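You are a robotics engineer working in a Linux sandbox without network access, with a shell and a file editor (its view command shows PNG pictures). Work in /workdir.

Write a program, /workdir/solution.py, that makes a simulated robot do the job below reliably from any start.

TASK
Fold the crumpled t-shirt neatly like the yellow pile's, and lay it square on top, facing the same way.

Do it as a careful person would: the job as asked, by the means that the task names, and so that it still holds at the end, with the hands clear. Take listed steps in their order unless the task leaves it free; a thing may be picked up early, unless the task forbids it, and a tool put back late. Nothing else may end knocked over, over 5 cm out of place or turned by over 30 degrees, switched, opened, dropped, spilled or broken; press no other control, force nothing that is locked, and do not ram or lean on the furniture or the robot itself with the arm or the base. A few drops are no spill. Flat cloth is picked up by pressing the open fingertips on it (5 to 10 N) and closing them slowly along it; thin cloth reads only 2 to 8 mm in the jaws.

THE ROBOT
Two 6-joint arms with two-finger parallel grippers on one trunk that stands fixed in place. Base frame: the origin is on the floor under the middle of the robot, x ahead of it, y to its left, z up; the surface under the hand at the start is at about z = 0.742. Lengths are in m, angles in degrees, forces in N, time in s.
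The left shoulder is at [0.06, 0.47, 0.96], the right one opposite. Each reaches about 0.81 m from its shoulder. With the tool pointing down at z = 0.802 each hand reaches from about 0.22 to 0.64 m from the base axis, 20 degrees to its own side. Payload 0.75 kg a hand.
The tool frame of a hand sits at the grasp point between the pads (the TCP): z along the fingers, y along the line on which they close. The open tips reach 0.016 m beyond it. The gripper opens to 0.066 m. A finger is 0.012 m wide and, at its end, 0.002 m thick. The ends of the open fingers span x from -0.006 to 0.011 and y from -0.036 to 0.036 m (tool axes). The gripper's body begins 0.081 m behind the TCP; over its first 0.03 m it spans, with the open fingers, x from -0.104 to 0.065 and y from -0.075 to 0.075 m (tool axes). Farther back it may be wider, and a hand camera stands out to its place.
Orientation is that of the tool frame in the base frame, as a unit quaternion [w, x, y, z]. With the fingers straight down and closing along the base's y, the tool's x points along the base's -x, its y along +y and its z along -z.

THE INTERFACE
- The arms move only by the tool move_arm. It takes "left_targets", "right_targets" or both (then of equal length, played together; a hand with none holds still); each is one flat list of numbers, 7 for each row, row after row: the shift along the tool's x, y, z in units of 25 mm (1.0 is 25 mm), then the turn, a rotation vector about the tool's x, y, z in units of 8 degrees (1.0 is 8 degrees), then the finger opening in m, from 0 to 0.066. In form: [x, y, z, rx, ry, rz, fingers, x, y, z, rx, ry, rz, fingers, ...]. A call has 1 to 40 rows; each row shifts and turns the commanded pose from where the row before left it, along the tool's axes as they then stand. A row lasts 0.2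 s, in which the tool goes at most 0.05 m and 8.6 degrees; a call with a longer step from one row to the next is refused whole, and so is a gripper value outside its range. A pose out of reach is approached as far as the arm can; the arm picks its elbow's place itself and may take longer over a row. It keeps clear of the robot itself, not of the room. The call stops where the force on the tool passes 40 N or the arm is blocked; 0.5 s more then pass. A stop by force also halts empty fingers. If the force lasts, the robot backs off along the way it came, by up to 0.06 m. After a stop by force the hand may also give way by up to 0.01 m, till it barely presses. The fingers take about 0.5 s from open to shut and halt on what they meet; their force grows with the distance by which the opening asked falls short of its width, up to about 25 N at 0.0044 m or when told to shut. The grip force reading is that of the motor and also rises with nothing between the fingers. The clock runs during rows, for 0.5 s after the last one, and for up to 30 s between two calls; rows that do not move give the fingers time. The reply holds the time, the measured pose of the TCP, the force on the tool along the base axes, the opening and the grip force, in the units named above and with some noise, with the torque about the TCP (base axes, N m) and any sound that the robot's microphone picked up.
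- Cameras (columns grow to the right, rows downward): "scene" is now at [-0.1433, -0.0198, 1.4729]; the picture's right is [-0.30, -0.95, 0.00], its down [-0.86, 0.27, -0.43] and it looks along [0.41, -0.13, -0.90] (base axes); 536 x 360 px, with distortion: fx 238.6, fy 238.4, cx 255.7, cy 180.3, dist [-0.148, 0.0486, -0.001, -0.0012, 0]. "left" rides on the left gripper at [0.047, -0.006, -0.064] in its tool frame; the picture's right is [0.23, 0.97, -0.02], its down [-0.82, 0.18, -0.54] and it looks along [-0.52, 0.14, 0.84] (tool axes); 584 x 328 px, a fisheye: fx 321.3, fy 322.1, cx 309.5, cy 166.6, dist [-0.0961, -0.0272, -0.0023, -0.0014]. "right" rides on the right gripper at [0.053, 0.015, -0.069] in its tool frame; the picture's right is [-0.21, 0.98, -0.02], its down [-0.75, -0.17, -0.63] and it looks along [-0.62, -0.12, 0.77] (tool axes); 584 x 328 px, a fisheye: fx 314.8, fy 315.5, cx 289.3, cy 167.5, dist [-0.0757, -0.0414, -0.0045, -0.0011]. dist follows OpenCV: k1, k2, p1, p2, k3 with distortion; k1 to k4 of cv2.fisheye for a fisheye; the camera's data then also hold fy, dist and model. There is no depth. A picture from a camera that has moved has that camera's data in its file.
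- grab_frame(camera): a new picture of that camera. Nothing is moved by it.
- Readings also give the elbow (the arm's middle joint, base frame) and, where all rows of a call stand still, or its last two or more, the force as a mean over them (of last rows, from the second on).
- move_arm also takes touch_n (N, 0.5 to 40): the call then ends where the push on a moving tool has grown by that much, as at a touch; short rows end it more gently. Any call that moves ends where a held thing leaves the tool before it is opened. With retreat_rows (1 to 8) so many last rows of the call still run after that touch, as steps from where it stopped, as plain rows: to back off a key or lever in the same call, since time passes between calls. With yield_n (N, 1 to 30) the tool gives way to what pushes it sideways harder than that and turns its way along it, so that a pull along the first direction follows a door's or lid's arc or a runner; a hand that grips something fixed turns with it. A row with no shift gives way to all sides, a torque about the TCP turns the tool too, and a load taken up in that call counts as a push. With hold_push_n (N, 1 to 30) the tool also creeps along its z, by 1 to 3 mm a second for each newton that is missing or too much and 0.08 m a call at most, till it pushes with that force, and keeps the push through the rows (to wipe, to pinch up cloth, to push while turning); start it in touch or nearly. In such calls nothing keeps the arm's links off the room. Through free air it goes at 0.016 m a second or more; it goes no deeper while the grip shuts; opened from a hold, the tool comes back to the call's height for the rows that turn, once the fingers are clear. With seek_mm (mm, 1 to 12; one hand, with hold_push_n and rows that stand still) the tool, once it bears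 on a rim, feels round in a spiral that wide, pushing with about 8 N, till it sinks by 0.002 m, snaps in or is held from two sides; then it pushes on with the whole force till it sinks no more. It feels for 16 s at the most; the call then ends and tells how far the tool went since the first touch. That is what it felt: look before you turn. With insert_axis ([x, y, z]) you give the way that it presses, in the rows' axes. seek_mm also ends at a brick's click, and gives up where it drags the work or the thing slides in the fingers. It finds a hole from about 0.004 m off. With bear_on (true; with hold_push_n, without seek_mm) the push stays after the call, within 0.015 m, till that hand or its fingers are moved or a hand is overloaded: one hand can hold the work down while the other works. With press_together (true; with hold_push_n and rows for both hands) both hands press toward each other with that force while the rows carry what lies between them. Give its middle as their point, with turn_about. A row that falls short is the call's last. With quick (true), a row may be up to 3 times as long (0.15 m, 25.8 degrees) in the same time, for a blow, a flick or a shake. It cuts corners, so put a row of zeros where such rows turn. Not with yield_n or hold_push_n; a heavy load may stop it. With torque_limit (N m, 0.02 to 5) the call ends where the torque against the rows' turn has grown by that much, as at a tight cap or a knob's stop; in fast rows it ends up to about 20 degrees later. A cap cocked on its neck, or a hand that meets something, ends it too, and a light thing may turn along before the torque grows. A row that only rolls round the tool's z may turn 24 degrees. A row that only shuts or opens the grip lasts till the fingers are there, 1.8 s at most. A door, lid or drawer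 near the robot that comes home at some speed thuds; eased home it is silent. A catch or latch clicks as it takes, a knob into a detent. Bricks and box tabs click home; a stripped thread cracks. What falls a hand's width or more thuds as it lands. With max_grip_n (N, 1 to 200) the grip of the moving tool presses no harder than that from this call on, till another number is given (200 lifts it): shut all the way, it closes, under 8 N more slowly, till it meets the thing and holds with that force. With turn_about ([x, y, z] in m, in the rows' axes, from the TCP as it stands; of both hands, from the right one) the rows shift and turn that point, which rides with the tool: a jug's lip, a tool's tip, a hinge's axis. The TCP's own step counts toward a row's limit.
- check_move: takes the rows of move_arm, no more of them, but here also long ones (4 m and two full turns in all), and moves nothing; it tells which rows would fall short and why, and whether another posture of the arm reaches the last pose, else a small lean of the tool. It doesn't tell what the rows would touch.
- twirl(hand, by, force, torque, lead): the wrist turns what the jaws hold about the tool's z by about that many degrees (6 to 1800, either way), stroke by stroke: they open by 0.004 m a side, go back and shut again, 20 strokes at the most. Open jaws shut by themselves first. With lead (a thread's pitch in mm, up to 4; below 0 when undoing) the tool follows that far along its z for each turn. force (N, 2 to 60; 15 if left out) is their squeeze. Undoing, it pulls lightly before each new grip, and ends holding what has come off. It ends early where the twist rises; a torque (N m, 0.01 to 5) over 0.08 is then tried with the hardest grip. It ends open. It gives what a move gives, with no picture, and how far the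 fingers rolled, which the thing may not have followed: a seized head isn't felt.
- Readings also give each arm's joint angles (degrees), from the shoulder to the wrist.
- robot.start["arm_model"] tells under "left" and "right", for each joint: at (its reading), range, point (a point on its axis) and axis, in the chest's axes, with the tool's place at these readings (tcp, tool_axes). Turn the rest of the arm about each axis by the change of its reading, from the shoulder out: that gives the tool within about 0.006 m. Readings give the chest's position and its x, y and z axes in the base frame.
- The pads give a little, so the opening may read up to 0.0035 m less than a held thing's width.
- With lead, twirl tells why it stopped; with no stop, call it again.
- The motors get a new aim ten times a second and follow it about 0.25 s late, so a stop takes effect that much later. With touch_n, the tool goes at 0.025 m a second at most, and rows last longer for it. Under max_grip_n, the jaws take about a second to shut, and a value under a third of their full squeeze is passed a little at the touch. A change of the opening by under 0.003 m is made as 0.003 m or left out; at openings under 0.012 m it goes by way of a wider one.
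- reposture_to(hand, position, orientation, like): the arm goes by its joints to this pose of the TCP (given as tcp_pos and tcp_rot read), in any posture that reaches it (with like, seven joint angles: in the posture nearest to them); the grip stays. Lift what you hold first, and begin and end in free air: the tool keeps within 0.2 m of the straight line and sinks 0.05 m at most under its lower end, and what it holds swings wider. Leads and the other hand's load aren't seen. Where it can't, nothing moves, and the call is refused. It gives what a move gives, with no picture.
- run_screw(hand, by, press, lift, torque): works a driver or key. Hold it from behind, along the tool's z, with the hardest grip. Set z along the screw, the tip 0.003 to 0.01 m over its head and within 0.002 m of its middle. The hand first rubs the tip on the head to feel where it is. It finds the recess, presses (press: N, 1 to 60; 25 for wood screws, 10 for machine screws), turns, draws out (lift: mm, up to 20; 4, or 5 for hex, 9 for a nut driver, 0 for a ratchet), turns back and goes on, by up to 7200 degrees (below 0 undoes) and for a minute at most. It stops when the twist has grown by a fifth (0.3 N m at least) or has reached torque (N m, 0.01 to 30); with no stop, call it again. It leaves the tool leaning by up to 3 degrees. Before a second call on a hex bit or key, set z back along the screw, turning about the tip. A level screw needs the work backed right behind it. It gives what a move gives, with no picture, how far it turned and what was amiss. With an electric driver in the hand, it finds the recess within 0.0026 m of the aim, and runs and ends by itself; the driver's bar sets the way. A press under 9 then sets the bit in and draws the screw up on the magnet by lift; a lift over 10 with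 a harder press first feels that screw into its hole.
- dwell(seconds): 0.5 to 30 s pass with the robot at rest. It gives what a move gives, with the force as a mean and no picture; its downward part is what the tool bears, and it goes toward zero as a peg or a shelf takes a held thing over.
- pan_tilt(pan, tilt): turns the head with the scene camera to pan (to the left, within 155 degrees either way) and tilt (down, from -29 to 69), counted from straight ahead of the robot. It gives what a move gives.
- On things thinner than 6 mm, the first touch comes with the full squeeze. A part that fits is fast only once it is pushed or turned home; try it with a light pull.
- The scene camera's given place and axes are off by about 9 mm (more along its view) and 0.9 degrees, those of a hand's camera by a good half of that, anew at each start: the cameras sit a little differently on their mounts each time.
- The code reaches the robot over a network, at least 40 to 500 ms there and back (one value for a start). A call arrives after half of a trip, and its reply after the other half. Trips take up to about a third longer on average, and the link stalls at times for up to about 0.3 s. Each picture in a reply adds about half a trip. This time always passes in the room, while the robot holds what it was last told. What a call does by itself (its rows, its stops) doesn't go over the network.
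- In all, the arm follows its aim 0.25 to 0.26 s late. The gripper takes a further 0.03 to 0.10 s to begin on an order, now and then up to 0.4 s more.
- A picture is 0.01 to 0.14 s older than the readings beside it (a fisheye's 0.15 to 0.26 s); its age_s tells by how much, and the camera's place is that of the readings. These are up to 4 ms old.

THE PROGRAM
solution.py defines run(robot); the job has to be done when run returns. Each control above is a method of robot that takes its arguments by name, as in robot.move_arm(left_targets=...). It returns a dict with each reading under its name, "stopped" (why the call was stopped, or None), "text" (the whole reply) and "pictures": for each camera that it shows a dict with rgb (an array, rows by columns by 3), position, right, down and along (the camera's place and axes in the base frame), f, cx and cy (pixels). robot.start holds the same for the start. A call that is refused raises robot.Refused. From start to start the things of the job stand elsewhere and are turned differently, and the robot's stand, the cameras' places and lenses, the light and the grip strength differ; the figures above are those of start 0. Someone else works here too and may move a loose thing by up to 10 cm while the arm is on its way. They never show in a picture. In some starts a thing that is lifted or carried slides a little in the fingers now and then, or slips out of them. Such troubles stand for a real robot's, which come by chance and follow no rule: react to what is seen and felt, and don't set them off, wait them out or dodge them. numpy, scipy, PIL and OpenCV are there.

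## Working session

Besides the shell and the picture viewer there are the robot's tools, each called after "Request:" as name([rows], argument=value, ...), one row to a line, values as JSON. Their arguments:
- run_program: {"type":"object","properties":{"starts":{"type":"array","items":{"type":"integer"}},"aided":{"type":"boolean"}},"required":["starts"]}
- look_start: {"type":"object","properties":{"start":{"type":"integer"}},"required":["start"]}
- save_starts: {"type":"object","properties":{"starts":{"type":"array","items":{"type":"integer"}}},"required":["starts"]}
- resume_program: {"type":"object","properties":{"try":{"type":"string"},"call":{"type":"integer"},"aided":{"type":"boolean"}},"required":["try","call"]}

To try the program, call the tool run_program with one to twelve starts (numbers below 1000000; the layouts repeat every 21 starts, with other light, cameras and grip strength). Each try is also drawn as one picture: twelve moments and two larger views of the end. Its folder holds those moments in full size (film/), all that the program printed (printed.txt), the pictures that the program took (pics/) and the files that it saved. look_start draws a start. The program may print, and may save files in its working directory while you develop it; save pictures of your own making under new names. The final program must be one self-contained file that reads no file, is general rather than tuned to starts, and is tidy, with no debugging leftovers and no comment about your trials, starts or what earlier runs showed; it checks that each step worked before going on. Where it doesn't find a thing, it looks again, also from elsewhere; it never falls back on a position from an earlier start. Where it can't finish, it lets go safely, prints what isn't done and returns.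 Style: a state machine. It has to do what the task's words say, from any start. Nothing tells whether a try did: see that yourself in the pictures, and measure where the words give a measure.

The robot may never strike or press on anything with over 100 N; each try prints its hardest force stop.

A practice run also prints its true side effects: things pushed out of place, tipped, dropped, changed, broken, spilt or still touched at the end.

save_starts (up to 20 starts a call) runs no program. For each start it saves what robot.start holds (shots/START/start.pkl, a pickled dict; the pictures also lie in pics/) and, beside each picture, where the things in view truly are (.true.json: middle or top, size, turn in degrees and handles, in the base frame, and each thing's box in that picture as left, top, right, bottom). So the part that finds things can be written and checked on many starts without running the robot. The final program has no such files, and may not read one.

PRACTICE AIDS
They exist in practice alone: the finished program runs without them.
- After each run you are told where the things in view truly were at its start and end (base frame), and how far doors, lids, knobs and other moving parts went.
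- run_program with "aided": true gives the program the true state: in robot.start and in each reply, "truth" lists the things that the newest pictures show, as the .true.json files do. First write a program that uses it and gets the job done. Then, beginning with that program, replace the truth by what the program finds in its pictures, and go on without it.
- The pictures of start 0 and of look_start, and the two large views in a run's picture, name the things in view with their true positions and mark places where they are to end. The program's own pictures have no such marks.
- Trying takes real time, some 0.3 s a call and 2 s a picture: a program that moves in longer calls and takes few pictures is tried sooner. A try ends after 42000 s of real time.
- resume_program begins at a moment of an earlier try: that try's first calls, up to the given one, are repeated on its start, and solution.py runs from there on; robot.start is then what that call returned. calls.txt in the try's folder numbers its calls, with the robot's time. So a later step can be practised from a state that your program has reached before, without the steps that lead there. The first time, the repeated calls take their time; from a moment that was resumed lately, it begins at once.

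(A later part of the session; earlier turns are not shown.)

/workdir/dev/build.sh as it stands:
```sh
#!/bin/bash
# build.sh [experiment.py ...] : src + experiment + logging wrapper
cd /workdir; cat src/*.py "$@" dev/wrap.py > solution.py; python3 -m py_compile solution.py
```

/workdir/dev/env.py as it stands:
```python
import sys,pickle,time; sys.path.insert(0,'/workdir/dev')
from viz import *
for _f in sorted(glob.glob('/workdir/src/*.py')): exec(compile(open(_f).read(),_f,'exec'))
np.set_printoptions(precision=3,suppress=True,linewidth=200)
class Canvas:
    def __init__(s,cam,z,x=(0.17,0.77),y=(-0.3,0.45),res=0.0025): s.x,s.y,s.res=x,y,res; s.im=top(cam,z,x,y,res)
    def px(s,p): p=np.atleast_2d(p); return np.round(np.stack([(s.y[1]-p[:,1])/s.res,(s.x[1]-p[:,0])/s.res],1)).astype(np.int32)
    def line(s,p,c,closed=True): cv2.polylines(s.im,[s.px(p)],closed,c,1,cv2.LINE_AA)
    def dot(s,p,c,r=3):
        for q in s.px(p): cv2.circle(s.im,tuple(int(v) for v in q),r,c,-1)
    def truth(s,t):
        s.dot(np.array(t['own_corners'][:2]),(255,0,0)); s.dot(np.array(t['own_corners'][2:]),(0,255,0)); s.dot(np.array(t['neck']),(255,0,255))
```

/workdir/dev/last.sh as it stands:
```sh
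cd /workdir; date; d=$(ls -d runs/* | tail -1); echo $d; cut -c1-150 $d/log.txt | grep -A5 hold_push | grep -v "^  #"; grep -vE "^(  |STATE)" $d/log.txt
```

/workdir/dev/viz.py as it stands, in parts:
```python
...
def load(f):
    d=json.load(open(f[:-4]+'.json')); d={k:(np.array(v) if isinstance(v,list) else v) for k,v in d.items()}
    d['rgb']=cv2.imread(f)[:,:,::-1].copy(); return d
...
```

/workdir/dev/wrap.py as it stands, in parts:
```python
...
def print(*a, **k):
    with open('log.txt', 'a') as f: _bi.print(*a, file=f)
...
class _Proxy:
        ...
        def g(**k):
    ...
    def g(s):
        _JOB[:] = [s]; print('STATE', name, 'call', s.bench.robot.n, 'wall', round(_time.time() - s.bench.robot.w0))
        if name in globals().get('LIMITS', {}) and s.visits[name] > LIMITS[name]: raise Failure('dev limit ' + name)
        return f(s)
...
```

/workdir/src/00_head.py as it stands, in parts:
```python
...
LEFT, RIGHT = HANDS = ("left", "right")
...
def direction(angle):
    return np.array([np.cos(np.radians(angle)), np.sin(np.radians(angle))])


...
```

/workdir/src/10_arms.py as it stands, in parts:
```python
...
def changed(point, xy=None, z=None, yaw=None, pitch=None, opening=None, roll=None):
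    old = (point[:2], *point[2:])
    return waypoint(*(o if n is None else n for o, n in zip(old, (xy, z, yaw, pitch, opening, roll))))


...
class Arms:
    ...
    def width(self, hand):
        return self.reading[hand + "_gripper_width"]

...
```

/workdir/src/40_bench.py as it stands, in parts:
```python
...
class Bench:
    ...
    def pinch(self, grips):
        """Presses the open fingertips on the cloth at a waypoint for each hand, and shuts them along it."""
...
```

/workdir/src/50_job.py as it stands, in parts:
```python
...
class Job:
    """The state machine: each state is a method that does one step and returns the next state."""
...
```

View /workdir/m1.png

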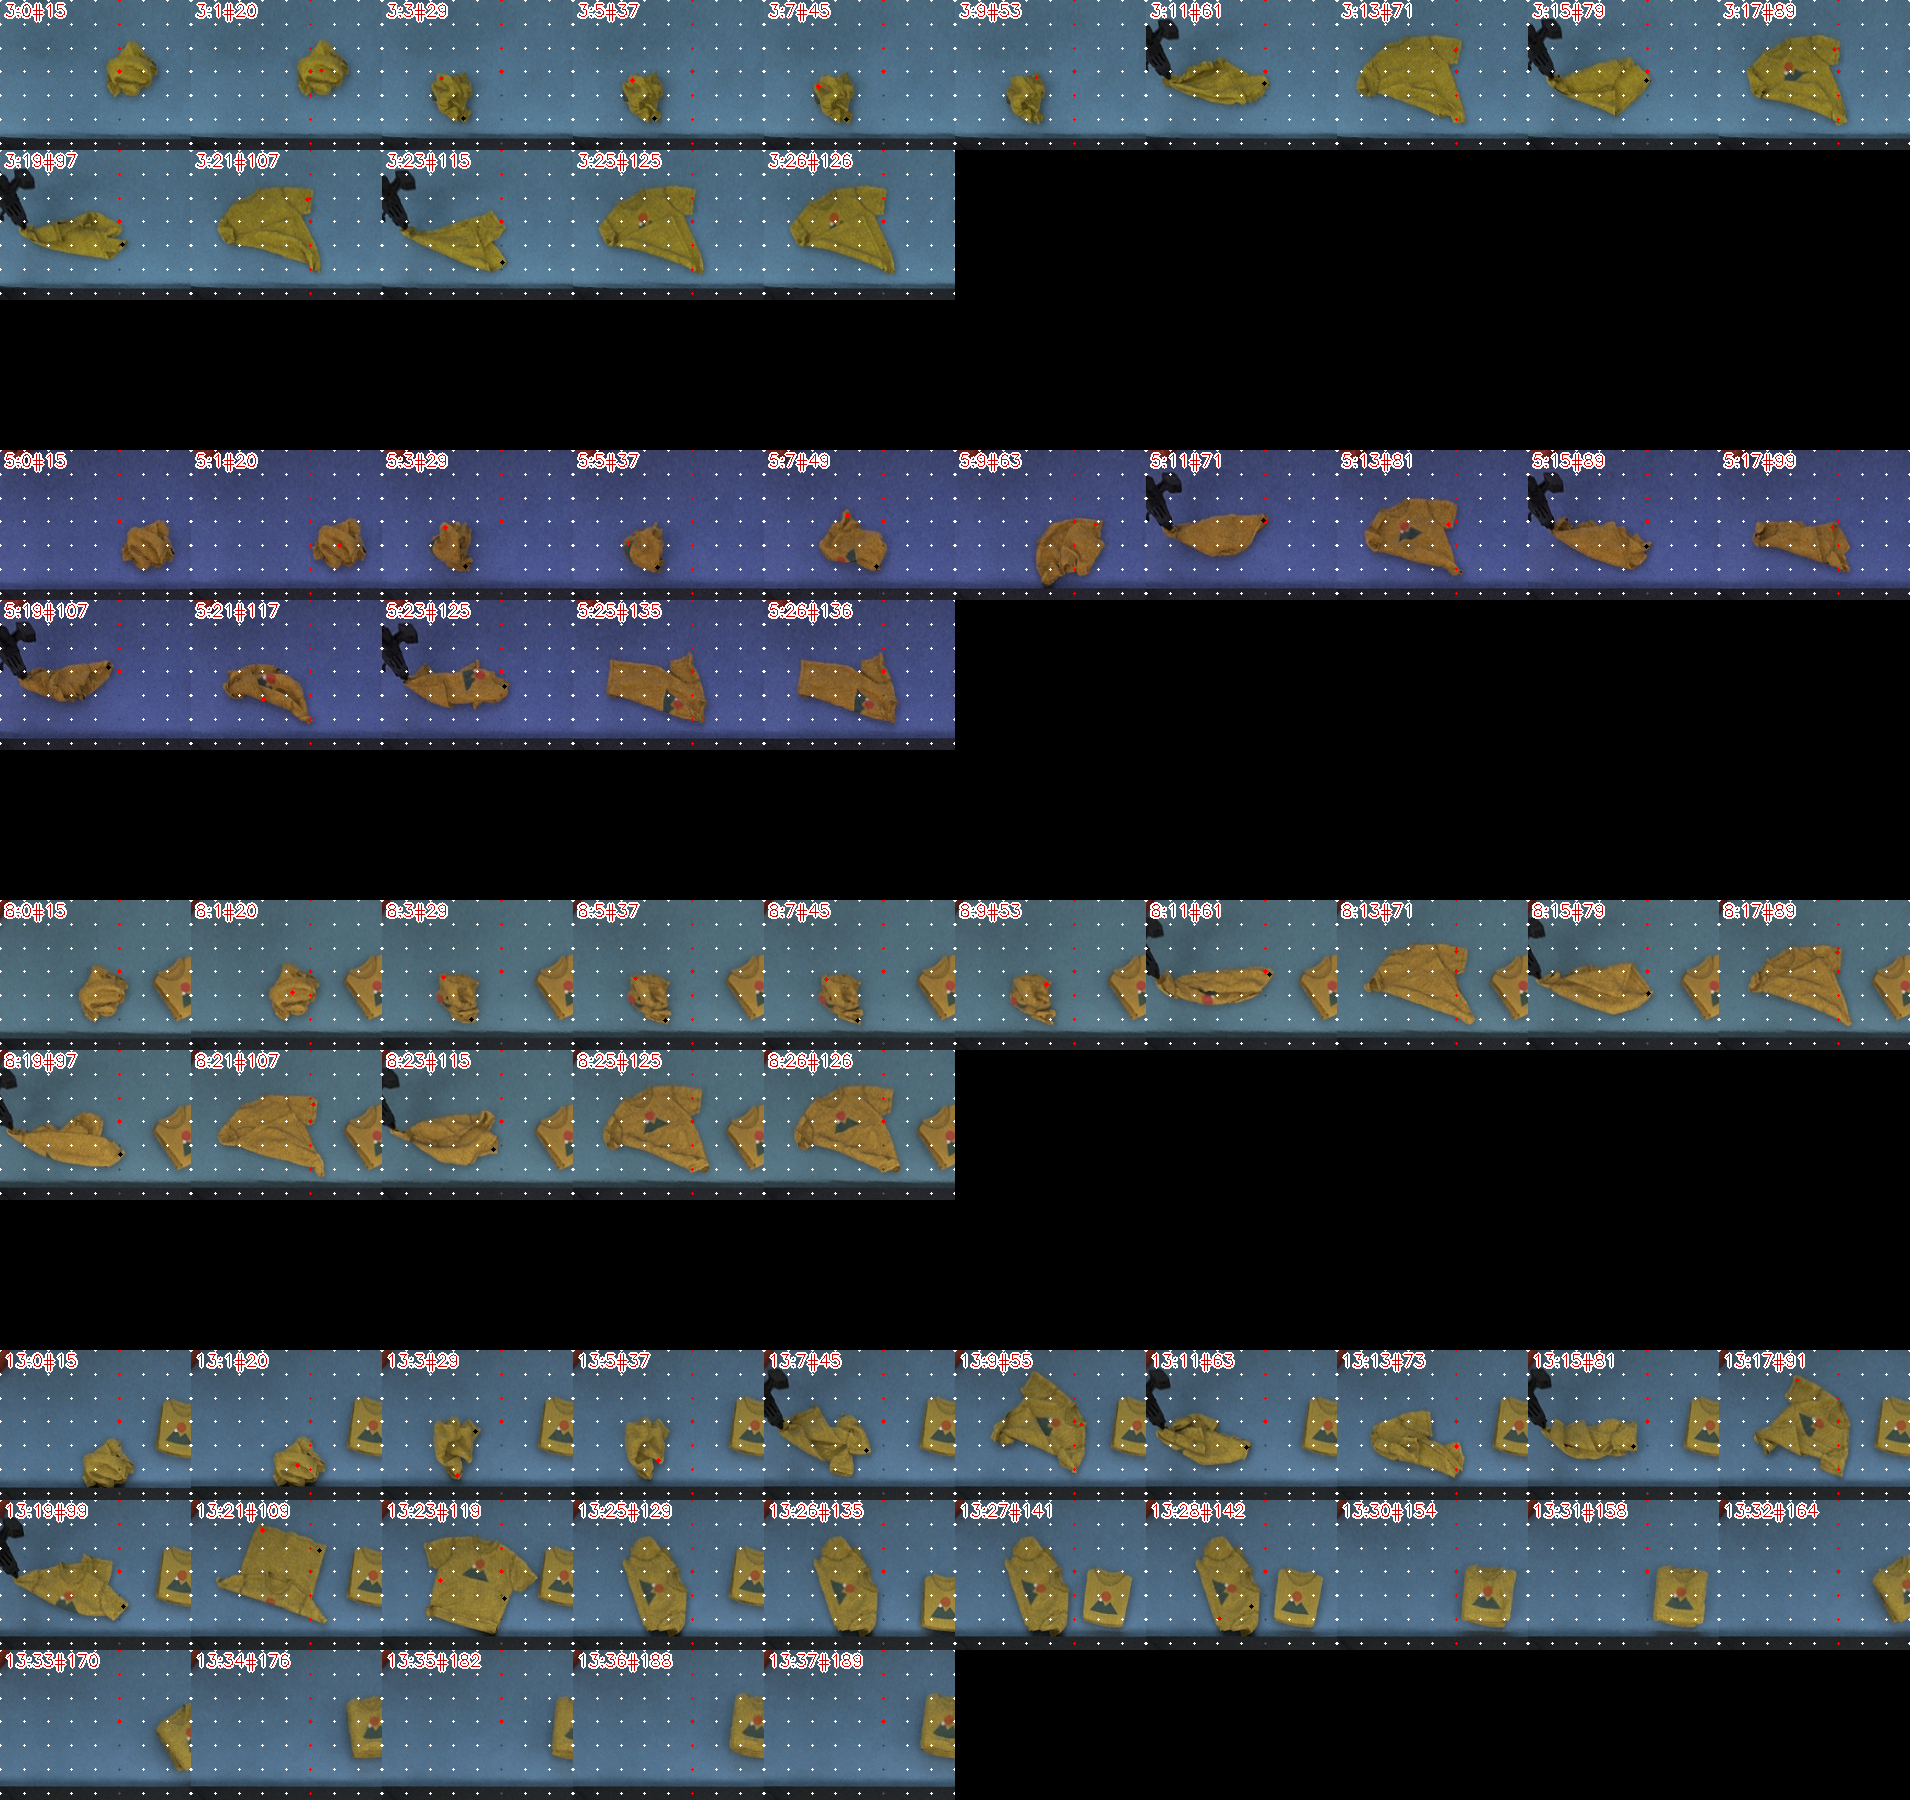

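```bash
cd /workdir && python3 dev/t24.py 046; cat dev/half.py; python3 - <<'EOF'
import sys; sys.path.insert(0,'/workdir/dev')
from env import *
out=[]
for d in sorted(glob.glob('runs/046_start*')):
    ev=pickle.load(open(d+'/ev.pkl','rb')); I=[i for i,e in enumerate(ev) if e['kind']=='pic' and 'inspect' in e['who'] and e['memo']['pile_away']]
    out+= [f"{d.split('start')[1]}:{i}" for i in I[-2:]]
open('/tmp/args','w').write(' '.join(out))
EOF
COLS=6 python3 dev/fin.py 046 only $(cat /tmp/args) >/dev/null
```

```text
 -1.7 046_start19    wL 5.6/ 5 wR 7.3/14 shift [ 2. -1.] turn -1 miss [[-2, -1], [-4, -2]] waist tilt 4 c -6 hem [157. 174.] L 226 h 39
 -0.3 046_start62    wL 4.3/34 wR 4.6/34 shift [ 1. -3.] turn 1 miss [[-1, 1], [0, -2]] waist tilt 3 c -16 hem [153. 186.] L 224 h 35
  0.0 046_start41    wL 4.9/33 wR 4.9/33 shift [ 0. -2.] turn -0 miss [[-2, -3], [-2, -1]] waist tilt -0 c -18 hem [199. 141.] L 228 h 33
  0.0 046_start44    wL 4.3/24 wR 4.3/24 shift [-1.  0.] turn 1 miss [[-2, -1], [-3, 1]] waist tilt -86 c -25 hem [134. 155.] L 232 h 39
  0.7 046_start13    wL 7.4/ 8 wR 6.7/11 shift [-7.  6.] turn 1 miss [[0, -1], [-1, 4]] waist tilt 6 c -22 hem [193. 139.] L 216 h 38
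  1.3 046_start23    wL 5.2/33 wR 3.9/33 shift [-6. -3.] turn 1 miss [[0, -2], [-4, 1]] waist tilt 3 c -22 hem [182. 170.] L 233 h 37
  1.7 046_start107   wL 4.6/ 3 wR 2.9/27 shift [-4. -3.] turn 1 miss [[-1, -2], [-3, 1]] waist tilt 8 c -63 hem [160. 150.] L 222 h 41
  3.2 046_start20    wL 7.2/ 9 wR 4.0/33 shift [  0. -11.] turn -0 miss [[-3, 0], [0, 2]] waist tilt 1 c -12 hem [162. 190.] L 219 h 36
  3.3 046_start2     wL 6.8/13 wR 3.5/ 5 shift [-11. -10.] turn 11 miss [[0, -1], [2, 2]] waist tilt -82 c -51 hem [193. 156.] L 227 h 37
[ 1.    -0.587  0.594] [[-1.614  1.296]
 [-1.425  0.611]] [1.553 4.273 3.392]
# half.py RUN_start ... : halved shirt before each Z fold (panel frame), with the grips, and the packet after it
import sys; sys.path.insert(0,'/workdir/dev')
from env import *
res=0.0013; ims=[]
def patch(cam,F,z,hu,hv):
    u,v=np.meshgrid(np.arange(hu,-hu,-res),np.arange(hv,-hv,-res),indexing='ij'); P=F.place(np.stack([u,v],-1))
    uv=project(cam,np.dstack([P,np.full(u.shape,z)])).astype(np.float32); im=cv2.remap(np.ascontiguousarray(cam['rgb'][...,::-1]),uv[...,0],uv[...,1],cv2.INTER_CUBIC)
    im=np.clip(im*(230/np.percentile(im,99)),0,255).astype(np.uint8)
    return im,lambda p:(lambda q:np.round(np.stack([(hv-q[:,1])/res,(hu-q[:,0])/res],1)).astype(np.int32))(F.local(np.atleast_2d(p)))
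for a in sys.argv[1:]:
    ev=pickle.load(open(f'runs/{a.replace("_","_start")}/ev.pkl','rb'))
    for i,e in enumerate(ev):
        if e['kind']=='pinch' and len(e['grips'])==2 and e['grips']['left'][4]>0.045:
            h=ev[i-1]; nx=next((x for x in ev[i+1:] if x['kind']=='pic' and 'look' in x['who']),None)
            if nx is None or 'inspect' not in nx['who']: continue
            P=Box(*h['pile']); v=TopView(h['cam'],h['zt']+0.013); sh=Shirt(v,v.cloth(leave_out=grown(P.cover(v,h['zt'],h['zt']+0.04),2))[0]); pan=sh.halved(P.size[1])
            im,px=patch(h['cam'],pan,h['zt']+0.013,0.15,0.26); cv2.polylines(im,[px(pan.corners)],True,(255,255,255),1)
            for g in e['grips'].values(): cv2.circle(im,tuple(map(int,px(g[0])[0])),3,(0,0,0),-1)
            im2,px=patch(nx['cam'],P,h['zt']+0.066,0.15,0.135); cv2.polylines(im2,[px(P.corners)],True,(255,255,255),1)
            im=np.hstack([im,im2]); lab(im,f'{a}:{i}'); ims.append(im)
sheet(ims,3,'m1.png')
```

View /workdir/m1.png

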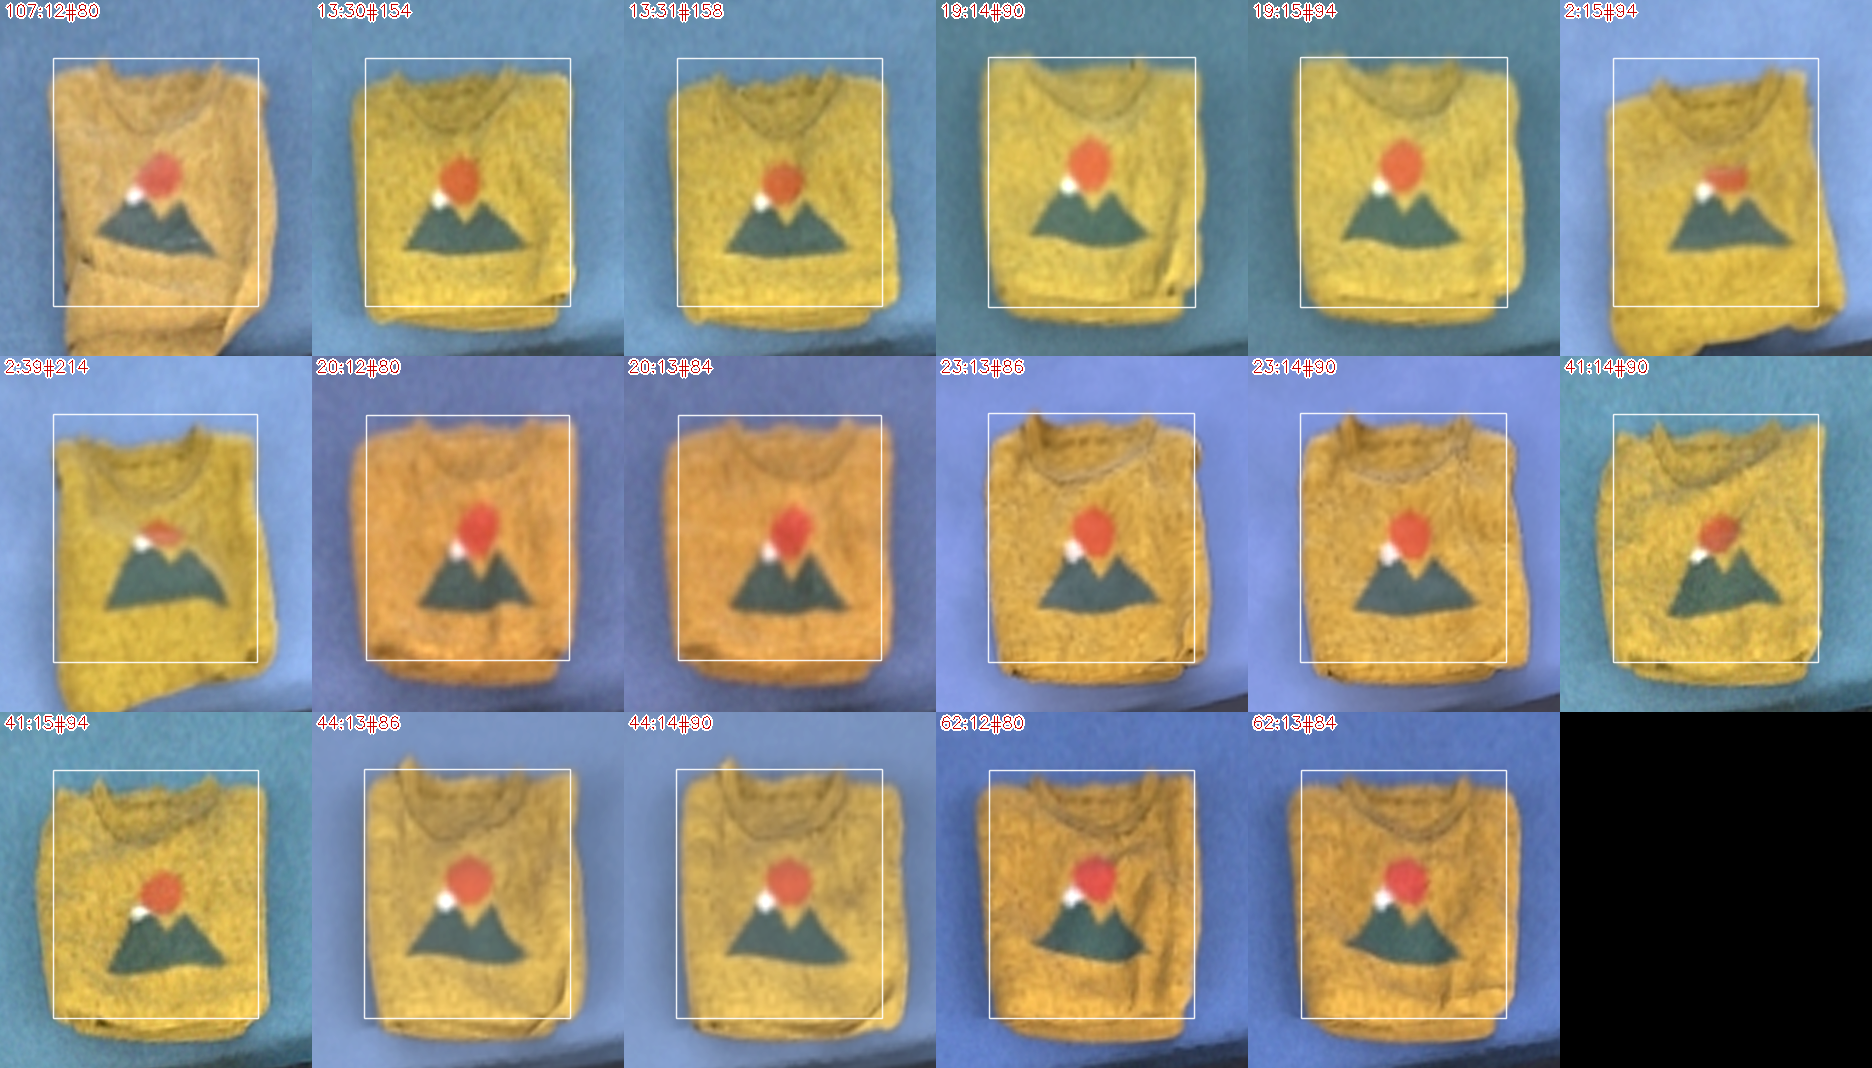

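```bash
cd /workdir && for d in runs/04[1-5]_*; do echo "== $d"; grep -E "^  pinch" $d/log.txt | cut -c1-220; cut -c1-170 $d/log.txt | grep -A5 hold_push | grep -v "^--" | cut -c1-170; grep -E "^(DISORDER|CLOTH)" $d/log.txt; grep -h "^PINCH_PRESS=" $d/*.py 2>/dev/null; done; ls runs/045*; python3 dev/half.py 046_2 046_107 046_23 046_44 046_20 046_19 046_13 046_62
```

```text
== runs/042_start2
  pinch {'left': array([  0.326,   0.182,   0.74 , -68.899,   0.   ,   0.052,   0.   ]), 'right': array([  0.385,   0.048,   0.74 , -68.899, -26.   ,   0.052,   0.   ])} () {}
  #84 t=154.7 w=105 rows=6 {'hold_push_n': 9.5} 
       l goal [  0.323   0.18    0.745 -68.899   0.   ] err [ 3.  1. -0.] F [-0.5, 1.3, 10.0] M [-0.01, 0.06, 0.02] w 0.0074 11.0 J [43, 31, 0, 109, 7, 42, -31]
       r goal [  0.388   0.045   0.747 -68.899 -26.   ] err [ 1.  7. -6.] F [-1.8, -3.8, 10.4] M [-0.01, 0.02, -0.0] w 0.0039 33.5 J [50, 59, 0, 56, 29, 54, 104]
  #85 t=155.8 w=122 rows=2  
       l goal [  0.327   0.181   0.769 -68.899   0.   ] err [ -8.   6. -15.] F [0.5, -0.8, -1.4] M [-0.02, -0.06, 0.01] w 0.0072 10.5 J [44, 30, 0, 108, 6, 47, -30]
       r goal [  0.389   0.053   0.766 -68.899 -26.   ] err [ -8.  -5. -23.] F [-2.1, 0.0, 0.3] M [-0.02, 0.05, -0.02] w 0.0039 32.7 J [50, 59, 0, 55, 27, 57, 106]
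CLOTH [[-25, -52, -220], [-3, -20, -61], [-61, -33, -108], [-84, 15, -304], [-82, 1, -94]]
CLOTH [[-12, -30, -225], [-10, -19, -57], [-69, -38, -100], [-79, 35, -307], [-85, 4, -96]]
CLOTH [[-22, -124, -134], [-3, -28, -60], [-49, -38, -113], [-105, -187, -147], [-84, -28, -84]]
CLOTH [[18, 94, -9], [5, 50, -7], [-27, 91, 4], [-55, 43, -12], [-65, 80, -1]]
DISORDER 0.68 (array([-0.006, -0.002]), 5) (np.float64(0.041), [[-112, -102], [95, -98], [73, 94], [-134, 73]])
PINCH_PRESS=9.5; EMPT={LEFT:1}
== runs/043_start2
  pinch {'left': array([  0.327,   0.182,   0.74 , -68.839,   0.   ,   0.052,   0.   ]), 'right': array([  0.387,   0.049,   0.74 , -68.839, -26.   ,   0.052,   0.   ])} () {}
  #84 t=154.5 w=108 rows=6 {'hold_push_n': 6} 
       l goal [  0.325   0.181   0.745 -68.839   0.   ] err [ 3.  3. -1.] F [0.7, 0.8, 6.5] M [-0.02, -0.02, 0.01] w 0.0066 10.6 J [43, 31, 0, 108, 6, 43, -30]
       r goal [  0.39    0.046   0.746 -68.839 -26.   ] err [-2.  5. -6.] F [-2.2, -3.9, 8.9] M [-0.01, 0.01, -0.06] w 0.0039 33.1 J [50, 59, 0, 56, 29, 54, 104]
  #85 t=155.6 w=125 rows=2  
       l goal [  0.328   0.183   0.769 -68.839   0.   ] err [ -5.   2. -10.] F [1.0, -1.7, -1.4] M [-0.01, -0.03, -0.02] w 0.0064 10.0 J [43, 29, 0, 108, 6, 46, -30]
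       r goal [  0.388   0.051   0.766 -68.839 -26.   ] err [ -5.  -4. -23.] F [1.5, 3.6, -1.0] M [-0.04, -0.01, -0.02] w 0.0038 33.0 J [50, 59, 0, 56, 27, 56, 106]
CLOTH [[-9, -33, -224], [-5, -18, -62], [-56, -35, -111], [-72, 26, -305], [-78, 3, -96]]
CLOTH [[-22, -30, -224], [-16, -18, -59], [-70, -34, -102], [-91, 0, -305], [-88, -1, -92]]
CLOTH [[-22, -122, -141], [-3, -26, -62], [-45, -42, -117], [-107, -186, -153], [-83, -29, -86]]
CLOTH [[24, 103, -13], [6, 50, -11], [-14, 113, -5], [-58, 44, -14], [-66, 81, -2]]
DISORDER 0.67 (array([-0.011, -0.006]), 5) (np.float64(0.04), [[-119, -103], [95, -101], [72, 91], [-138, 63]])
PINCH_PRESS=6; EMPT={LEFT:1}
== runs/044_start2
  pinch {'left': array([  0.327,   0.182,   0.74 , -68.839,   0.   ,   0.052,   0.   ]), 'right': array([  0.379,   0.07 ,   0.74 , -68.839, -26.   ,   0.052,   0.   ])} () {}
  #84 t=154.5 w=111 rows=6 {'hold_push_n': 7} 
       l goal [  0.325   0.181   0.745 -68.839   0.   ] err [ 3.  3. -1.] F [0.3, 1.0, 7.3] M [-0.02, -0.0, -0.03] w 0.0069 9.4 J [43, 31, 0, 109, 6, 43, -30]
       r goal [  0.381   0.067   0.747 -68.839 -26.   ] err [-1.  6. -6.] F [0.7, 0.8, 8.8] M [0.03, 0.05, 0.02] w 0.0049 33.5 J [52, 62, 0, 51, 28, 56, 107]
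  #85 t=155.7 w=129 rows=2  
       l goal [  0.328   0.184   0.784 -68.839   0.   ] err [ -7.   3. -13.] F [0.7, -1.5, -1.6] M [-0.01, -0.07, -0.0] w 0.0066 8.9 J [43, 27, 0, 108, 6, 49, -30]
       r goal [  0.38    0.073   0.781 -68.839 -26.   ] err [-11.  -6. -26.] F [-1.6, 2.0, -1.2] M [-0.02, 0.05, 0.0] w 0.0048 32.7 J [52, 61, 0, 50, 26, 61, 110]
  #90 t=164.0 w=237 rows=6 {'hold_push_n': 7} 
       r goal [  0.381   0.068   0.748 -68.839 -26.   ] err [-2.  3. -6.] F [-1.6, -2.4, 7.7] M [0.04, 0.06, -0.02] w 0.0073 27.8 J [52, 62, 0, 50, 27, 57, 108]
  #91 t=165.2 w=257 rows=2  
       r goal [  0.379   0.072   0.782 -68.839 -26.   ] err [ -4.  -6. -27.] F [1.7, 4.6, -1.9] M [-0.07, 0.01, -0.06] w 0.0072 27.7 J [52, 61, 0, 50, 26, 60, 110]
  #92 t=168.3 w=301 rows=11  
       l goal [  0.32    0.006   1.1   -13.633   8.   ] err [  3.  -3. -20.] F [0.7, 0.9, -1.9] M [-0.04, 0.0, 0.06] w 0.0065 7.7 J [62, 32, 0, 37, -6, 99, 47]
CLOTH [[30, -48, -203], [29, -26, -25], [-20, -36, -104], [-2, 13, -281], [-48, -2, -83]]
CLOTH [[24, -39, -206], [22, -25, -27], [-36, -43, -95], [-14, 6, -286], [-55, -4, -82]]
PINCH_PRESS=7; EMPT={LEFT:1}; CREASE[RIGHT][0]=0.16; AGAIN=1
== runs/045_start2
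  pinch {'left': array([  0.323,   0.191,   0.74 , -68.839,   0.   ,   0.052,   0.   ]), 'right': array([  0.383,   0.06 ,   0.74 , -68.839, -26.   ,   0.052,   0.   ])} () {}
  #84 t=154.6 w=101 rows=6 {'hold_push_n': 7} 
       l goal [  0.321   0.19    0.745 -68.839   0.   ] err [3. 2. 0.] F [0.7, 0.3, 7.7] M [-0.02, -0.01, -0.03] w 0.0072 7.3 J [42, 30, 0, 111, 7, 42, -31]
       r goal [  0.385   0.058   0.747 -68.839 -26.   ] err [-1.  5. -7.] F [-0.9, -2.0, 8.6] M [0.02, 0.04, -0.01] w 0.0042 33.1 J [51, 61, 0, 53, 28, 55, 106]
  #85 t=155.8 w=116 rows=2  
       l goal [  0.324   0.192   0.785 -68.839   0.   ] err [ -7.   4. -11.] F [0.0, -0.9, -1.4] M [0.01, -0.04, -0.01] w 0.0068 5.8 J [43, 26, 0, 110, 6, 48, -31]
       r goal [  0.384   0.063   0.781 -68.839 -26.   ] err [ -9.  -6. -29.] F [-0.8, 1.4, -1.5] M [-0.02, -0.01, -0.02] w 0.0042 33.0 J [52, 59, 0, 53, 26, 59, 108]
  #90 t=164.3 w=205 rows=6 {'hold_push_n': 7} 
       r goal [  0.385   0.058   0.749 -68.839 -26.   ] err [-3.  4. -7.] F [-0.4, -1.3, 8.5] M [0.08, 0.02, 0.01] w 0.0072 27.6 J [51, 61, 0, 53, 27, 56, 106]
  #91 t=165.5 w=221 rows=2  
       r goal [  0.383   0.062   0.782 -68.839 -26.   ] err [ -5.  -6. -27.] F [2.0, 3.7, -1.8] M [-0.08, -0.02, -0.02] w 0.007 26.4 J [51, 59, 0, 53, 26, 59, 108]
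  #92 t=168.4 w=260 rows=11  
       l goal [  0.31    0.008   1.1   -13.68    8.   ] err [  2.   1. -14.] F [-0.8, 3.3, -1.4] M [0.02, 0.03, 0.05] w 0.0065 5.6 J [62, 31, 0, 38, -6, 101, 47]
CLOTH [[15, -62, -185], [12, -24, -49], [-41, -36, -102], [-27, 3, -280], [-61, -3, -81]]
CLOTH [[15, -58, -189], [3, -21, -49], [-52, -32, -98], [-32, -10, -286], [-68, -4, -83]]
CLOTH [[27, -98, -138], [14, -23, -53], [-31, -35, -113], [-41, -169, -150], [-61, -23, -77]]
CLOTH [[62, 122, -14], [21, 36, -12], [-2, 94, -8], [8, 61, -17], [-47, 71, -3]]
DISORDER 0.91 (array([-0.007, -0.023]), 4) (np.float64(0.042), [[-116, -111], [91, -111], [83, 93], [-102, 77]])
PINCH_PRESS=7; EMPT={LEFT:1}; AGAIN=1
calls.txt
ev.pkl
film
film.png
log.txt
pics
printed.txt
solution.py
```

View /workdir/m1.png

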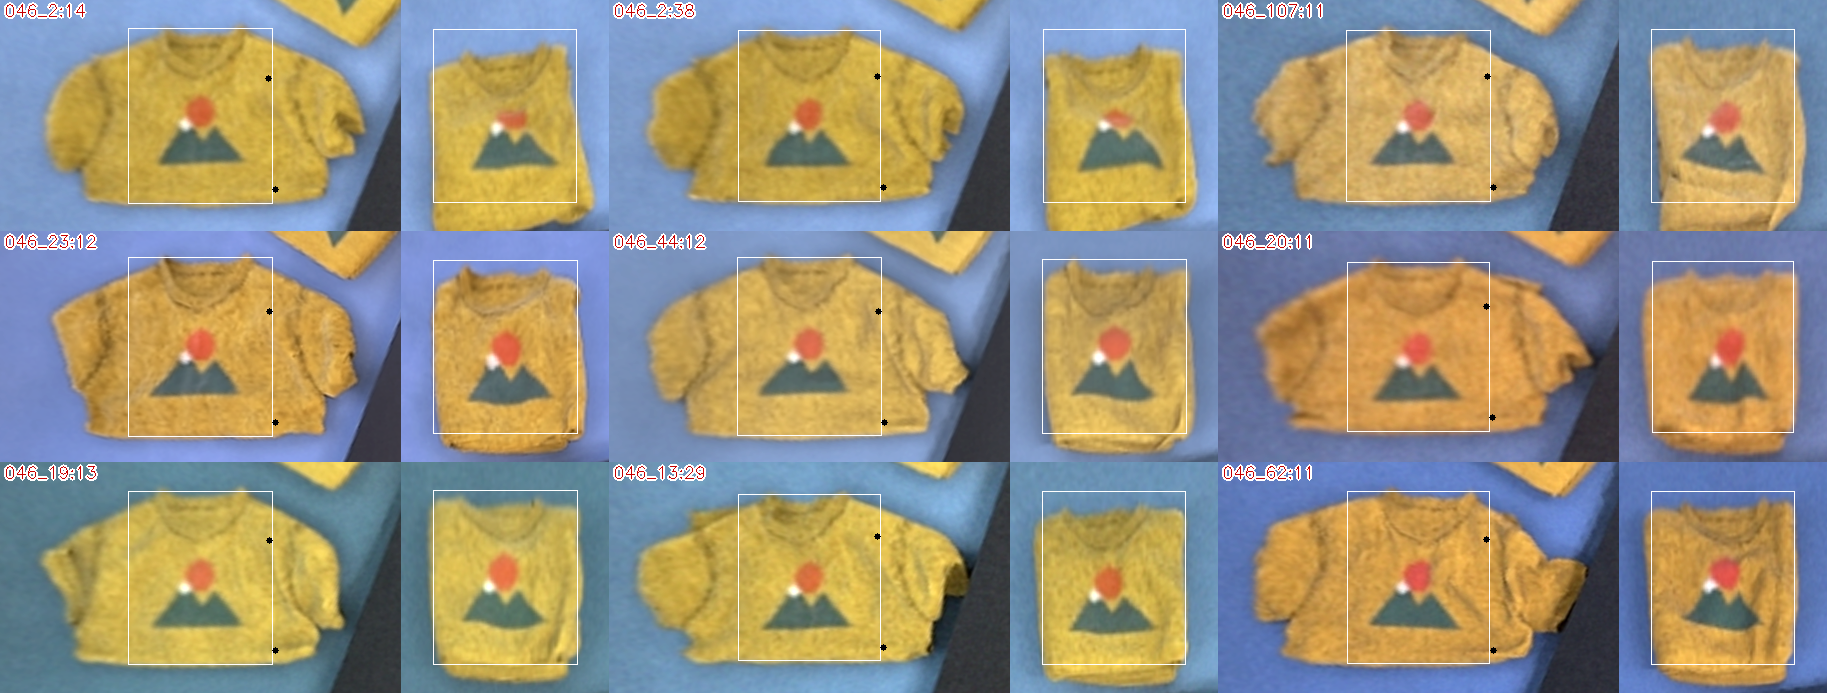

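```bash
cd /workdir && for s in 2 107 20 23; do echo "== $s"; awk '/^STATE fold_onto_pile/{p=1} /^STATE inspect/{p=0} p' runs/046_start$s/log.txt | grep -A14 hold_push | grep -v "^  #" | sed -E 's/goal \[[^]]*\]//; s/ J .*//' ; done; python3 dev/t24.py 037 039 040 | cut -c1-150
```

```text
== 2
       l  err [-2. -4. -0.] F [1.5, -0.2, 7.4] M [0.02, 0.04, -0.02] w 0.0072 13.1
       r  err [ 7. -3. -8.] F [0.3, -1.6, 6.5] M [0.05, 0.0, -0.0] w 0.0039 6.8
       l  err [ -7.   6. -14.] F [-0.3, -0.6, -1.7] M [-0.02, -0.02, 0.04] w 0.0069 13.2
       r  err [-12.  -5. -29.] F [0.5, 1.3, -0.9] M [-0.0, 0.05, -0.02] w 0.0038 6.4
       l  err [  1.   3. -11.] F [-1.3, 3.5, -2.7] M [-0.0, -0.05, 0.08] w 0.0068 12.7
       r  err [ -3.   8. -21.] F [2.8, 2.9, 2.1] M [0.03, 0.01, 0.03] w 0.0035 5.3
       l  err [  8.   1. -17.] F [0.6, 1.8, -1.9] M [-0.12, 0.03, 0.01] w 0.0066 12.3
       r  err [  1.  10. -11.] F [2.4, 1.4, 2.2] M [0.01, -0.01, 0.06] w 0.0035 5.0
       l  err [ -1.  -0. -15.] F [1.1, -3.2, -0.6] M [0.03, -0.02, -0.07] w 0.0062 10.7
       r  err [-5.  4. -9.] F [0.2, -0.9, 0.4] M [0.05, -0.04, -0.01] w 0.0035 4.6
--
       l  err [2. 4. 2.] F [1.3, 0.9, 7.2] M [-0.05, 0.0, 0.04] w 0.0072 8.2
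       r  err [ -4.   6. -12.] F [-0.3, -3.6, 7.0] M [-0.01, 0.03, 0.01] w 0.0039 7.1
       l  err [ -6.   3. -12.] F [0.6, -1.5, -1.2] M [-0.01, -0.06, 0.03] w 0.0069 7.9
       r  err [ -4.  -4. -23.] F [2.6, 3.9, -1.5] M [-0.0, 0.02, -0.06] w 0.0036 6.7
       l  err [  2.   1. -12.] F [1.2, 1.4, -1.0] M [0.02, 0.03, 0.02] w 0.0068 7.5
       r  err [ -6.   7. -24.] F [0.3, 2.6, 0.9] M [0.07, 0.04, 0.04] w 0.0036 6.9
       l  err [  8.   3. -16.] F [1.4, 1.9, -0.3] M [-0.07, 0.02, -0.04] w 0.0066 6.0
       r  err [ -3.   8. -12.] F [1.5, 2.0, 1.8] M [-0.02, 0.04, 0.06] w 0.0036 6.3
       l  err [ -4.  -2. -15.] F [2.5, -2.9, -0.3] M [0.01, -0.02, -0.04] w 0.0062 5.7
       r  err [ -8.  -1. -11.] F [-4.1, -2.7, -1.4] M [0.04, 0.04, -0.04] w 0.0036 6.1
== 107
       l  err [ 1. -1.  0.] F [1.2, -0.7, 7.7] M [-0.04, -0.03, 0.03] w 0.0052 5.6
       r  err [-3.  3. -7.] F [-2.7, -3.6, 7.9] M [-0.01, 0.04, -0.02] w 0.0041 2.5
       l  err [ -6.   6. -12.] F [-0.2, -0.3, -1.2] M [-0.06, -0.04, -0.02] w 0.0046 4.0
       r  err [ -5.  -6. -23.] F [1.3, 0.8, -1.0] M [-0.03, -0.01, 0.02] w 0.0038 2.8
       l  err [  3.  -1. -14.] F [0.8, 1.5, -1.8] M [-0.0, 0.05, 0.03] w 0.0046 3.1
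       r  err [ -3.   8. -22.] F [1.4, 1.8, 0.5] M [0.05, 0.01, 0.08] w 0.0029 27.1
       l  err [  7.   2. -17.] F [-1.6, 3.8, -1.5] M [-0.05, -0.03, -0.01] w 0.0043 3.1
       r  err [  2.   8. -10.] F [1.6, 2.7, 2.2] M [-0.0, 0.0, 0.06] w 0.0029 27.2
       l  err [ -2.  -2. -15.] F [1.9, -2.3, 0.1] M [0.02, 0.01, -0.03] w 0.0029 27.2
       r  err [-2.  0. -7.] F [0.5, 0.5, 0.3] M [0.09, -0.0, -0.04] w 0.0029 26.6
== 20
       l  err [ 5.  2. -1.] F [2.1, -1.4, 7.1] M [-0.01, -0.04, 0.01] w 0.0076 10.1
       r  err [5. 2. 0.] F [-0.7, -2.6, 8.0] M [-0.04, 0.02, 0.04] w 0.0043 32.6
       l  err [-7.  2. -9.] F [1.2, -1.0, -1.7] M [-0.01, -0.04, 0.02] w 0.0074 9.6
       r  err [-11.  -6. -28.] F [-0.5, 2.3, -0.7] M [-0.0, 0.05, -0.03] w 0.0042 33.1
       l  err [  3.   1. -14.] F [1.9, 2.2, -1.7] M [0.0, -0.03, 0.04] w 0.0072 8.9
       r  err [ -1.   5. -27.] F [-2.0, 0.1, -1.7] M [0.02, 0.07, 0.04] w 0.004 33.0
       l  err [  2.   1. -13.] F [-0.1, 3.1, -1.6] M [-0.04, 0.01, -0.02] w 0.0069 8.2
       r  err [  0.   6. -11.] F [1.7, 2.4, 2.4] M [-0.04, -0.02, 0.05] w 0.004 33.0
       l  err [ -2.  -1. -12.] F [2.2, -2.9, -0.7] M [0.03, -0.02, 0.0] w 0.0067 7.0
       r  err [ -5.  -0. -12.] F [-4.0, -3.3, -0.7] M [0.08, 0.06, 0.02] w 0.004 32.9
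== 23
       l  err [1. 2. 3.] F [-1.4, 0.3, 6.3] M [-0.03, -0.03, 0.04] w 0.0062 18.9
       r  err [-5.  8. -8.] F [-1.0, -1.1, 7.1] M [0.07, 0.01, 0.02] w 0.0042 32.9
       l  err [ -4.   3. -12.] F [0.9, -1.5, -0.8] M [0.03, 0.0, 0.01] w 0.006 17.9
       r  err [ -5.  -6. -26.] F [2.8, 2.9, -1.3] M [-0.02, -0.01, 0.0] w 0.0042 33.1
       l  err [ 5.  2. -8.] F [-0.1, 2.6, -3.1] M [-0.01, 0.07, 0.07] w 0.0052 33.0
       r  err [ -3.   6. -22.] F [1.8, 3.1, 1.7] M [0.04, 0.05, 0.08] w 0.0039 33.0
       l  err [ 11.   8. -13.] F [2.2, 2.1, -1.0] M [-0.11, -0.01, 0.02] w 0.0049 33.4
       r  err [ -1.   9. -10.] F [1.0, 2.1, 1.1] M [0.0, 0.0, 0.08] w 0.0036 32.3
       l  err [ -2.   2. -14.] F [2.6, -2.5, -0.6] M [0.06, -0.01, -0.07] w 0.0047 33.3
       r  err [ -5.  -2. -15.] F [-4.5, -3.1, -0.4] M [0.09, 0.02, -0.01] w 0.0036 32.8
 -3.9 039_start24    wL 3.2/23 wR 7.1/ 4 shift [ 5. -2.] turn -1 miss [[-1, -2], [1, 0]] waist tilt -2 c -9 hem [187. 151.] L 222 h 41
 -3.1 039_start53    wL 3.1/34 wR 6.2/ 9 shift [-3.  2.] turn 1 miss [[-2, -1], [0, 3]] waist tilt -0 c -10 hem [185. 162.] L 212 h 35
 -3.1 040_start111   wL 3.1/33 wR 6.2/12 shift [3. 8.] turn -1 miss [[0, -1], [-1, 1]] 
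 -2.8 039_start21    wL 4.5/30 wR 7.3/12 shift [-0. 10.] turn 0 miss [[-2, -1], [-1, -2]] waist tilt 0 c -5 hem [200. 154.] L 225 h 37
 -2.4 039_start32    wL 4.1/33 wR 6.5/ 9 shift [-2.  1.] turn -1 miss [[-1, -3], [-2, 2]] waist tilt 5 c -12 hem [159. 158.] L 219 h 40
 -1.7 039_start33    wL 5.9/ 7 wR 7.6/ 5 shift [1. 0.] turn 2 miss [[-3, -1], [-3, -1]] waist tilt 4 c -10 hem [181. 194.] L 210 h 40
 -0.8 040_start118   wL 3.9/26 wR 4.7/26 shift [14.  1.] turn -0 miss [[0, -2], [-2, -1]] 
 -0.7 039_start25    wL 4.1/33 wR 4.8/33 shift [2. 1.] turn 0 miss [[-1, -1], [-2, -1]] waist tilt 1 c -11 hem [155. 193.] L 221 h 39
 -0.6 039_start22    wL 6.1/ 3 wR 6.7/ 8 shift [10. -2.] turn -1 miss [[-3, -2], [-1, 1]] waist tilt 2 c -1 hem [157. 168.] L 218 h 33
 -0.4 039_start24    wL 5.9/15 wR 6.3/16 shift [ 3. -5.] turn 1 miss [[-2, -3], [-1, -1]] waist tilt 1 c -7 hem [179. 192.] L 218 h 37
 -0.4 040_start119   wL 6.1/13 wR 6.5/ 9 shift [13.  0.] turn 1 miss [[-1, -2], [-3, 1]] 
 -0.3 040_start103   wL 5.8/21 wR 6.1/16 shift [-1.  4.] turn -1 miss [[-2, -1], [-3, 0]] 
 -0.1 040_start115   wL 6.2/11 wR 6.3/ 7 shift [-6.  3.] turn 0 miss [[-2, -3], [0, 2]] 
  0.0 039_start54    wL 5.8/23 wR 5.8/23 shift [ 4. -4.] turn 2 miss [[-2, -3], [-3, -1]] waist tilt 3 c -7 hem [198. 165.] L 213 h 37
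  0.0 040_start101   wL 7.3/ 3 wR 7.3/ 4 shift [-2. -6.] turn 0 miss [[-3, -1], [2, 5]] 
  0.2 040_start102   wL 7.0/ 6 wR 6.8/ 7 shift [11. 10.] turn 0 miss [[-3, 0], [-2, 0]] 
  0.3 039_start25    wL 5.4/20 wR 5.1/33 shift [0. 2.] turn -0 miss [[0, -3], [-1, 1]] waist tilt 1 c -6 hem [185. 192.] L 213 h 32
  0.3 039_start57    wL 6.9/ 8 wR 6.6/ 9 shift [6. 5.] turn 0 miss [[-3, 0], [-5, 1]] waist tilt 2 c -3 hem [174. 174.] L 215 h 35
  0.3 040_start104   wL 6.8/ 5 wR 6.5/12 shift [-0.  5.] turn -1 miss [[-3, -2], [1, 3]] 
  0.3 040_start114   wL 6.6/ 7 wR 6.3/10 shift [ 2. -2.] turn 1 miss [[-1, -1], [-2, 1]] 
  0.3 040_start112   wL 6.1/19 wR 5.8/17 shift [13.  1.] turn 3 miss [[0, 0], [-4, 0]] 
  1.1 040_start100   wL 5.6/ 4 wR 4.5/33 shift [-6.  6.] turn 1 miss [[0, -3], [-5, 4]] 
  1.2 039_start36    wL 6.5/10 wR 5.3/33 shift [2. 5.] turn 1 miss [[-1, -1], [-3, 0]] waist tilt 2 c -6 hem [196. 199.] L 218 h 35
  1.7 039_start42    wL 6.5/ 6 wR 4.8/ 7 shift [-2.  4.] turn 1 miss [[0, 0], [-2, -1]] waist tilt 7 c -18 hem [170. 143.] L 228 h 37
  2.6 040_start107   wL 6.7/ 6 wR 4.1/ 3 shift [ 3. -6.] turn 7 miss [[0, 0], [-1, 0]] 
  2.6 039_start2     wL 6.2/14 wR 3.6/33 shift [-6. -1.] turn 4 miss [[-1, -3], [-1, 2]] waist tilt 6 c -22 hem [170. 186.] L 231 h 42
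  2.9 040_start107   wL 6.7/ 7 wR 3.8/ 3 shift [-4. -6.] turn 10 miss [[-2, -1], [-1, 0]] 
[ 1.    -0.152  0.638] [[-0.512  0.869]
 [ 2.101  1.229]] [1.713 5.764 2.332]
```

```bash
cd /workdir; grep -B2 "STATE fold_onto_pile" runs/046_start107/log.txt; python3 dev/mkstate.py runs/046_start107 10; cat > dev/x5.py <<'EOF'
Job.give_up = lambda s, r: None
def fold_onto_pile(s):
    b = s.bench; b.empties.update(EMPT); g = s.grips[RIGHT]
    b.pinch({RIGHT: changed(g, xy=g[:2] - BACKSET * direction(g[3]), opening=OPEN)})
    print('RESULT', EMPT, BACKSET, OPEN, b.arms.width(RIGHT), b.arms.reading['right_grasp_force'])
Job.fold_onto_pile = fold_onto_pile
EOF
echo "EMPT={RIGHT:0}; BACKSET=0.03; OPEN=0.052" > dev/var.py; dev/build.sh dev/state.py dev/x5.py dev/var.py
```

```text
  picture 10 call #68 assess/look
HALVED 0.54 (array([0.426, 0.122]), -69.2, array([0.222, 0.186]), array([-0., -0.]))
STATE fold_onto_pile call 68 wall 1212Traceback (most recent call last):
  File "/workdir/dev/mkstate.py", line 3, in <module>
    ev=pickle.load(open(f'/workdir/runs/{sys.argv[1]}/ev.pkl','rb'))
                   ~~~~^^^^^^^^^^^^^^^^^^^^^^^^^^^^^^^^^^^^^^^^^^^^
FileNotFoundError: [Errno 2] No such file or directory: '/workdir/runs/runs/046_start107/ev.pkl'
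```

```bash
cd /workdir && python3 dev/mkstate.py 046_start107 10; dev/build.sh dev/state.py dev/x5.py dev/var.py; sed -n '66,71p' runs/046_start107/calls.txt | cut -c1-100
```

```text
call 68 pile (array([ 0.38507843, -0.1331973 ]), -13.830780206121553, array([0.22508944, 0.18611292]))
66 111.4 s move_arm
67 111.5 s grab_frame
68 111.8 s grab_frame
69 114.5 s move_arm
70 115.5 s move_arm
71 116.5 s move_arm
```

Request:
resume_program(try="046_start107", call=68, aided=true)

```text
start 107: the program ran to its end; ended at 124 s after 6 calls; force stops 0; side effects: gr tees was pushed out of place; gr tee is still touched; picture: runs/047_start107/film.png
truly, at the start (base frame, m): yellow souvenir t-shirt middle [0.459, -0.115, 0.768], its own corners (two of the hem, then the upper outer ends) [[0.394, -0.113, 0.741], [0.443, -0.19, 0.741], [0.479, -0.209, 0.741], [0.396, -0.045, 0.741]], the middle of its top edge [0.561, -0.11, 0.741], 20% lying open; folded yellow t-shirt middle [0.445, -0.505, 0.771], turned -88.0 degrees; folded yellow t-shirt middle [0.458, -0.496, 0.75], turned -90.0 degrees
truly, at the end (base frame, m): yellow souvenir t-shirt middle [0.421, 0.125, 0.751], its own corners (two of the hem, then the upper outer ends) [[0.581, 0.124, 0.741], [0.328, 0.038, 0.741], [0.279, 0.088, 0.741], [0.621, 0.18, 0.744]], the middle of its top edge [0.442, 0.011, 0.744], 47% lying open; folded yellow t-shirt middle [0.383, -0.14, 0.771], turned -104.0 degrees; folded yellow t-shirt middle [0.389, -0.153, 0.75], turned -105.0 degrees
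```

```bash
cd /workdir && dev/last.sh; echo "EMPT={RIGHT:1}; BACKSET=0.0; OPEN=0.052" > dev/var.py; dev/build.sh dev/state.py dev/x5.py dev/var.py
```

```text
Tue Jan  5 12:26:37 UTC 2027
runs/047_start107
       r goal [  0.353   0.069   0.748 -69.305 -26.   ] err [-4.  5. -6.] F [-1.4, -1.7, 6.8] M [0.05, 0.01, 0.03] w 0.0064 10.7 J [54, 58, 0, 58, 28,
       r goal [  0.349   0.074   0.782 -69.305 -26.   ] err [ -2.  -5. -24.] F [3.3, 3.3, -1.4] M [-0.04, 0.04, -0.02] w 0.0061 10.0 J [54, 56, 0, 59,
RESULT {'right': 0} 0.03 0.052 0.0061 10.0
HALVED 0.54 (array([0.426, 0.122]), -69.3, array([0.222, 0.186]), array([-0., -0.]))
RESULT {'right': 0} 0.03 0.052 0.0061 10.0
```

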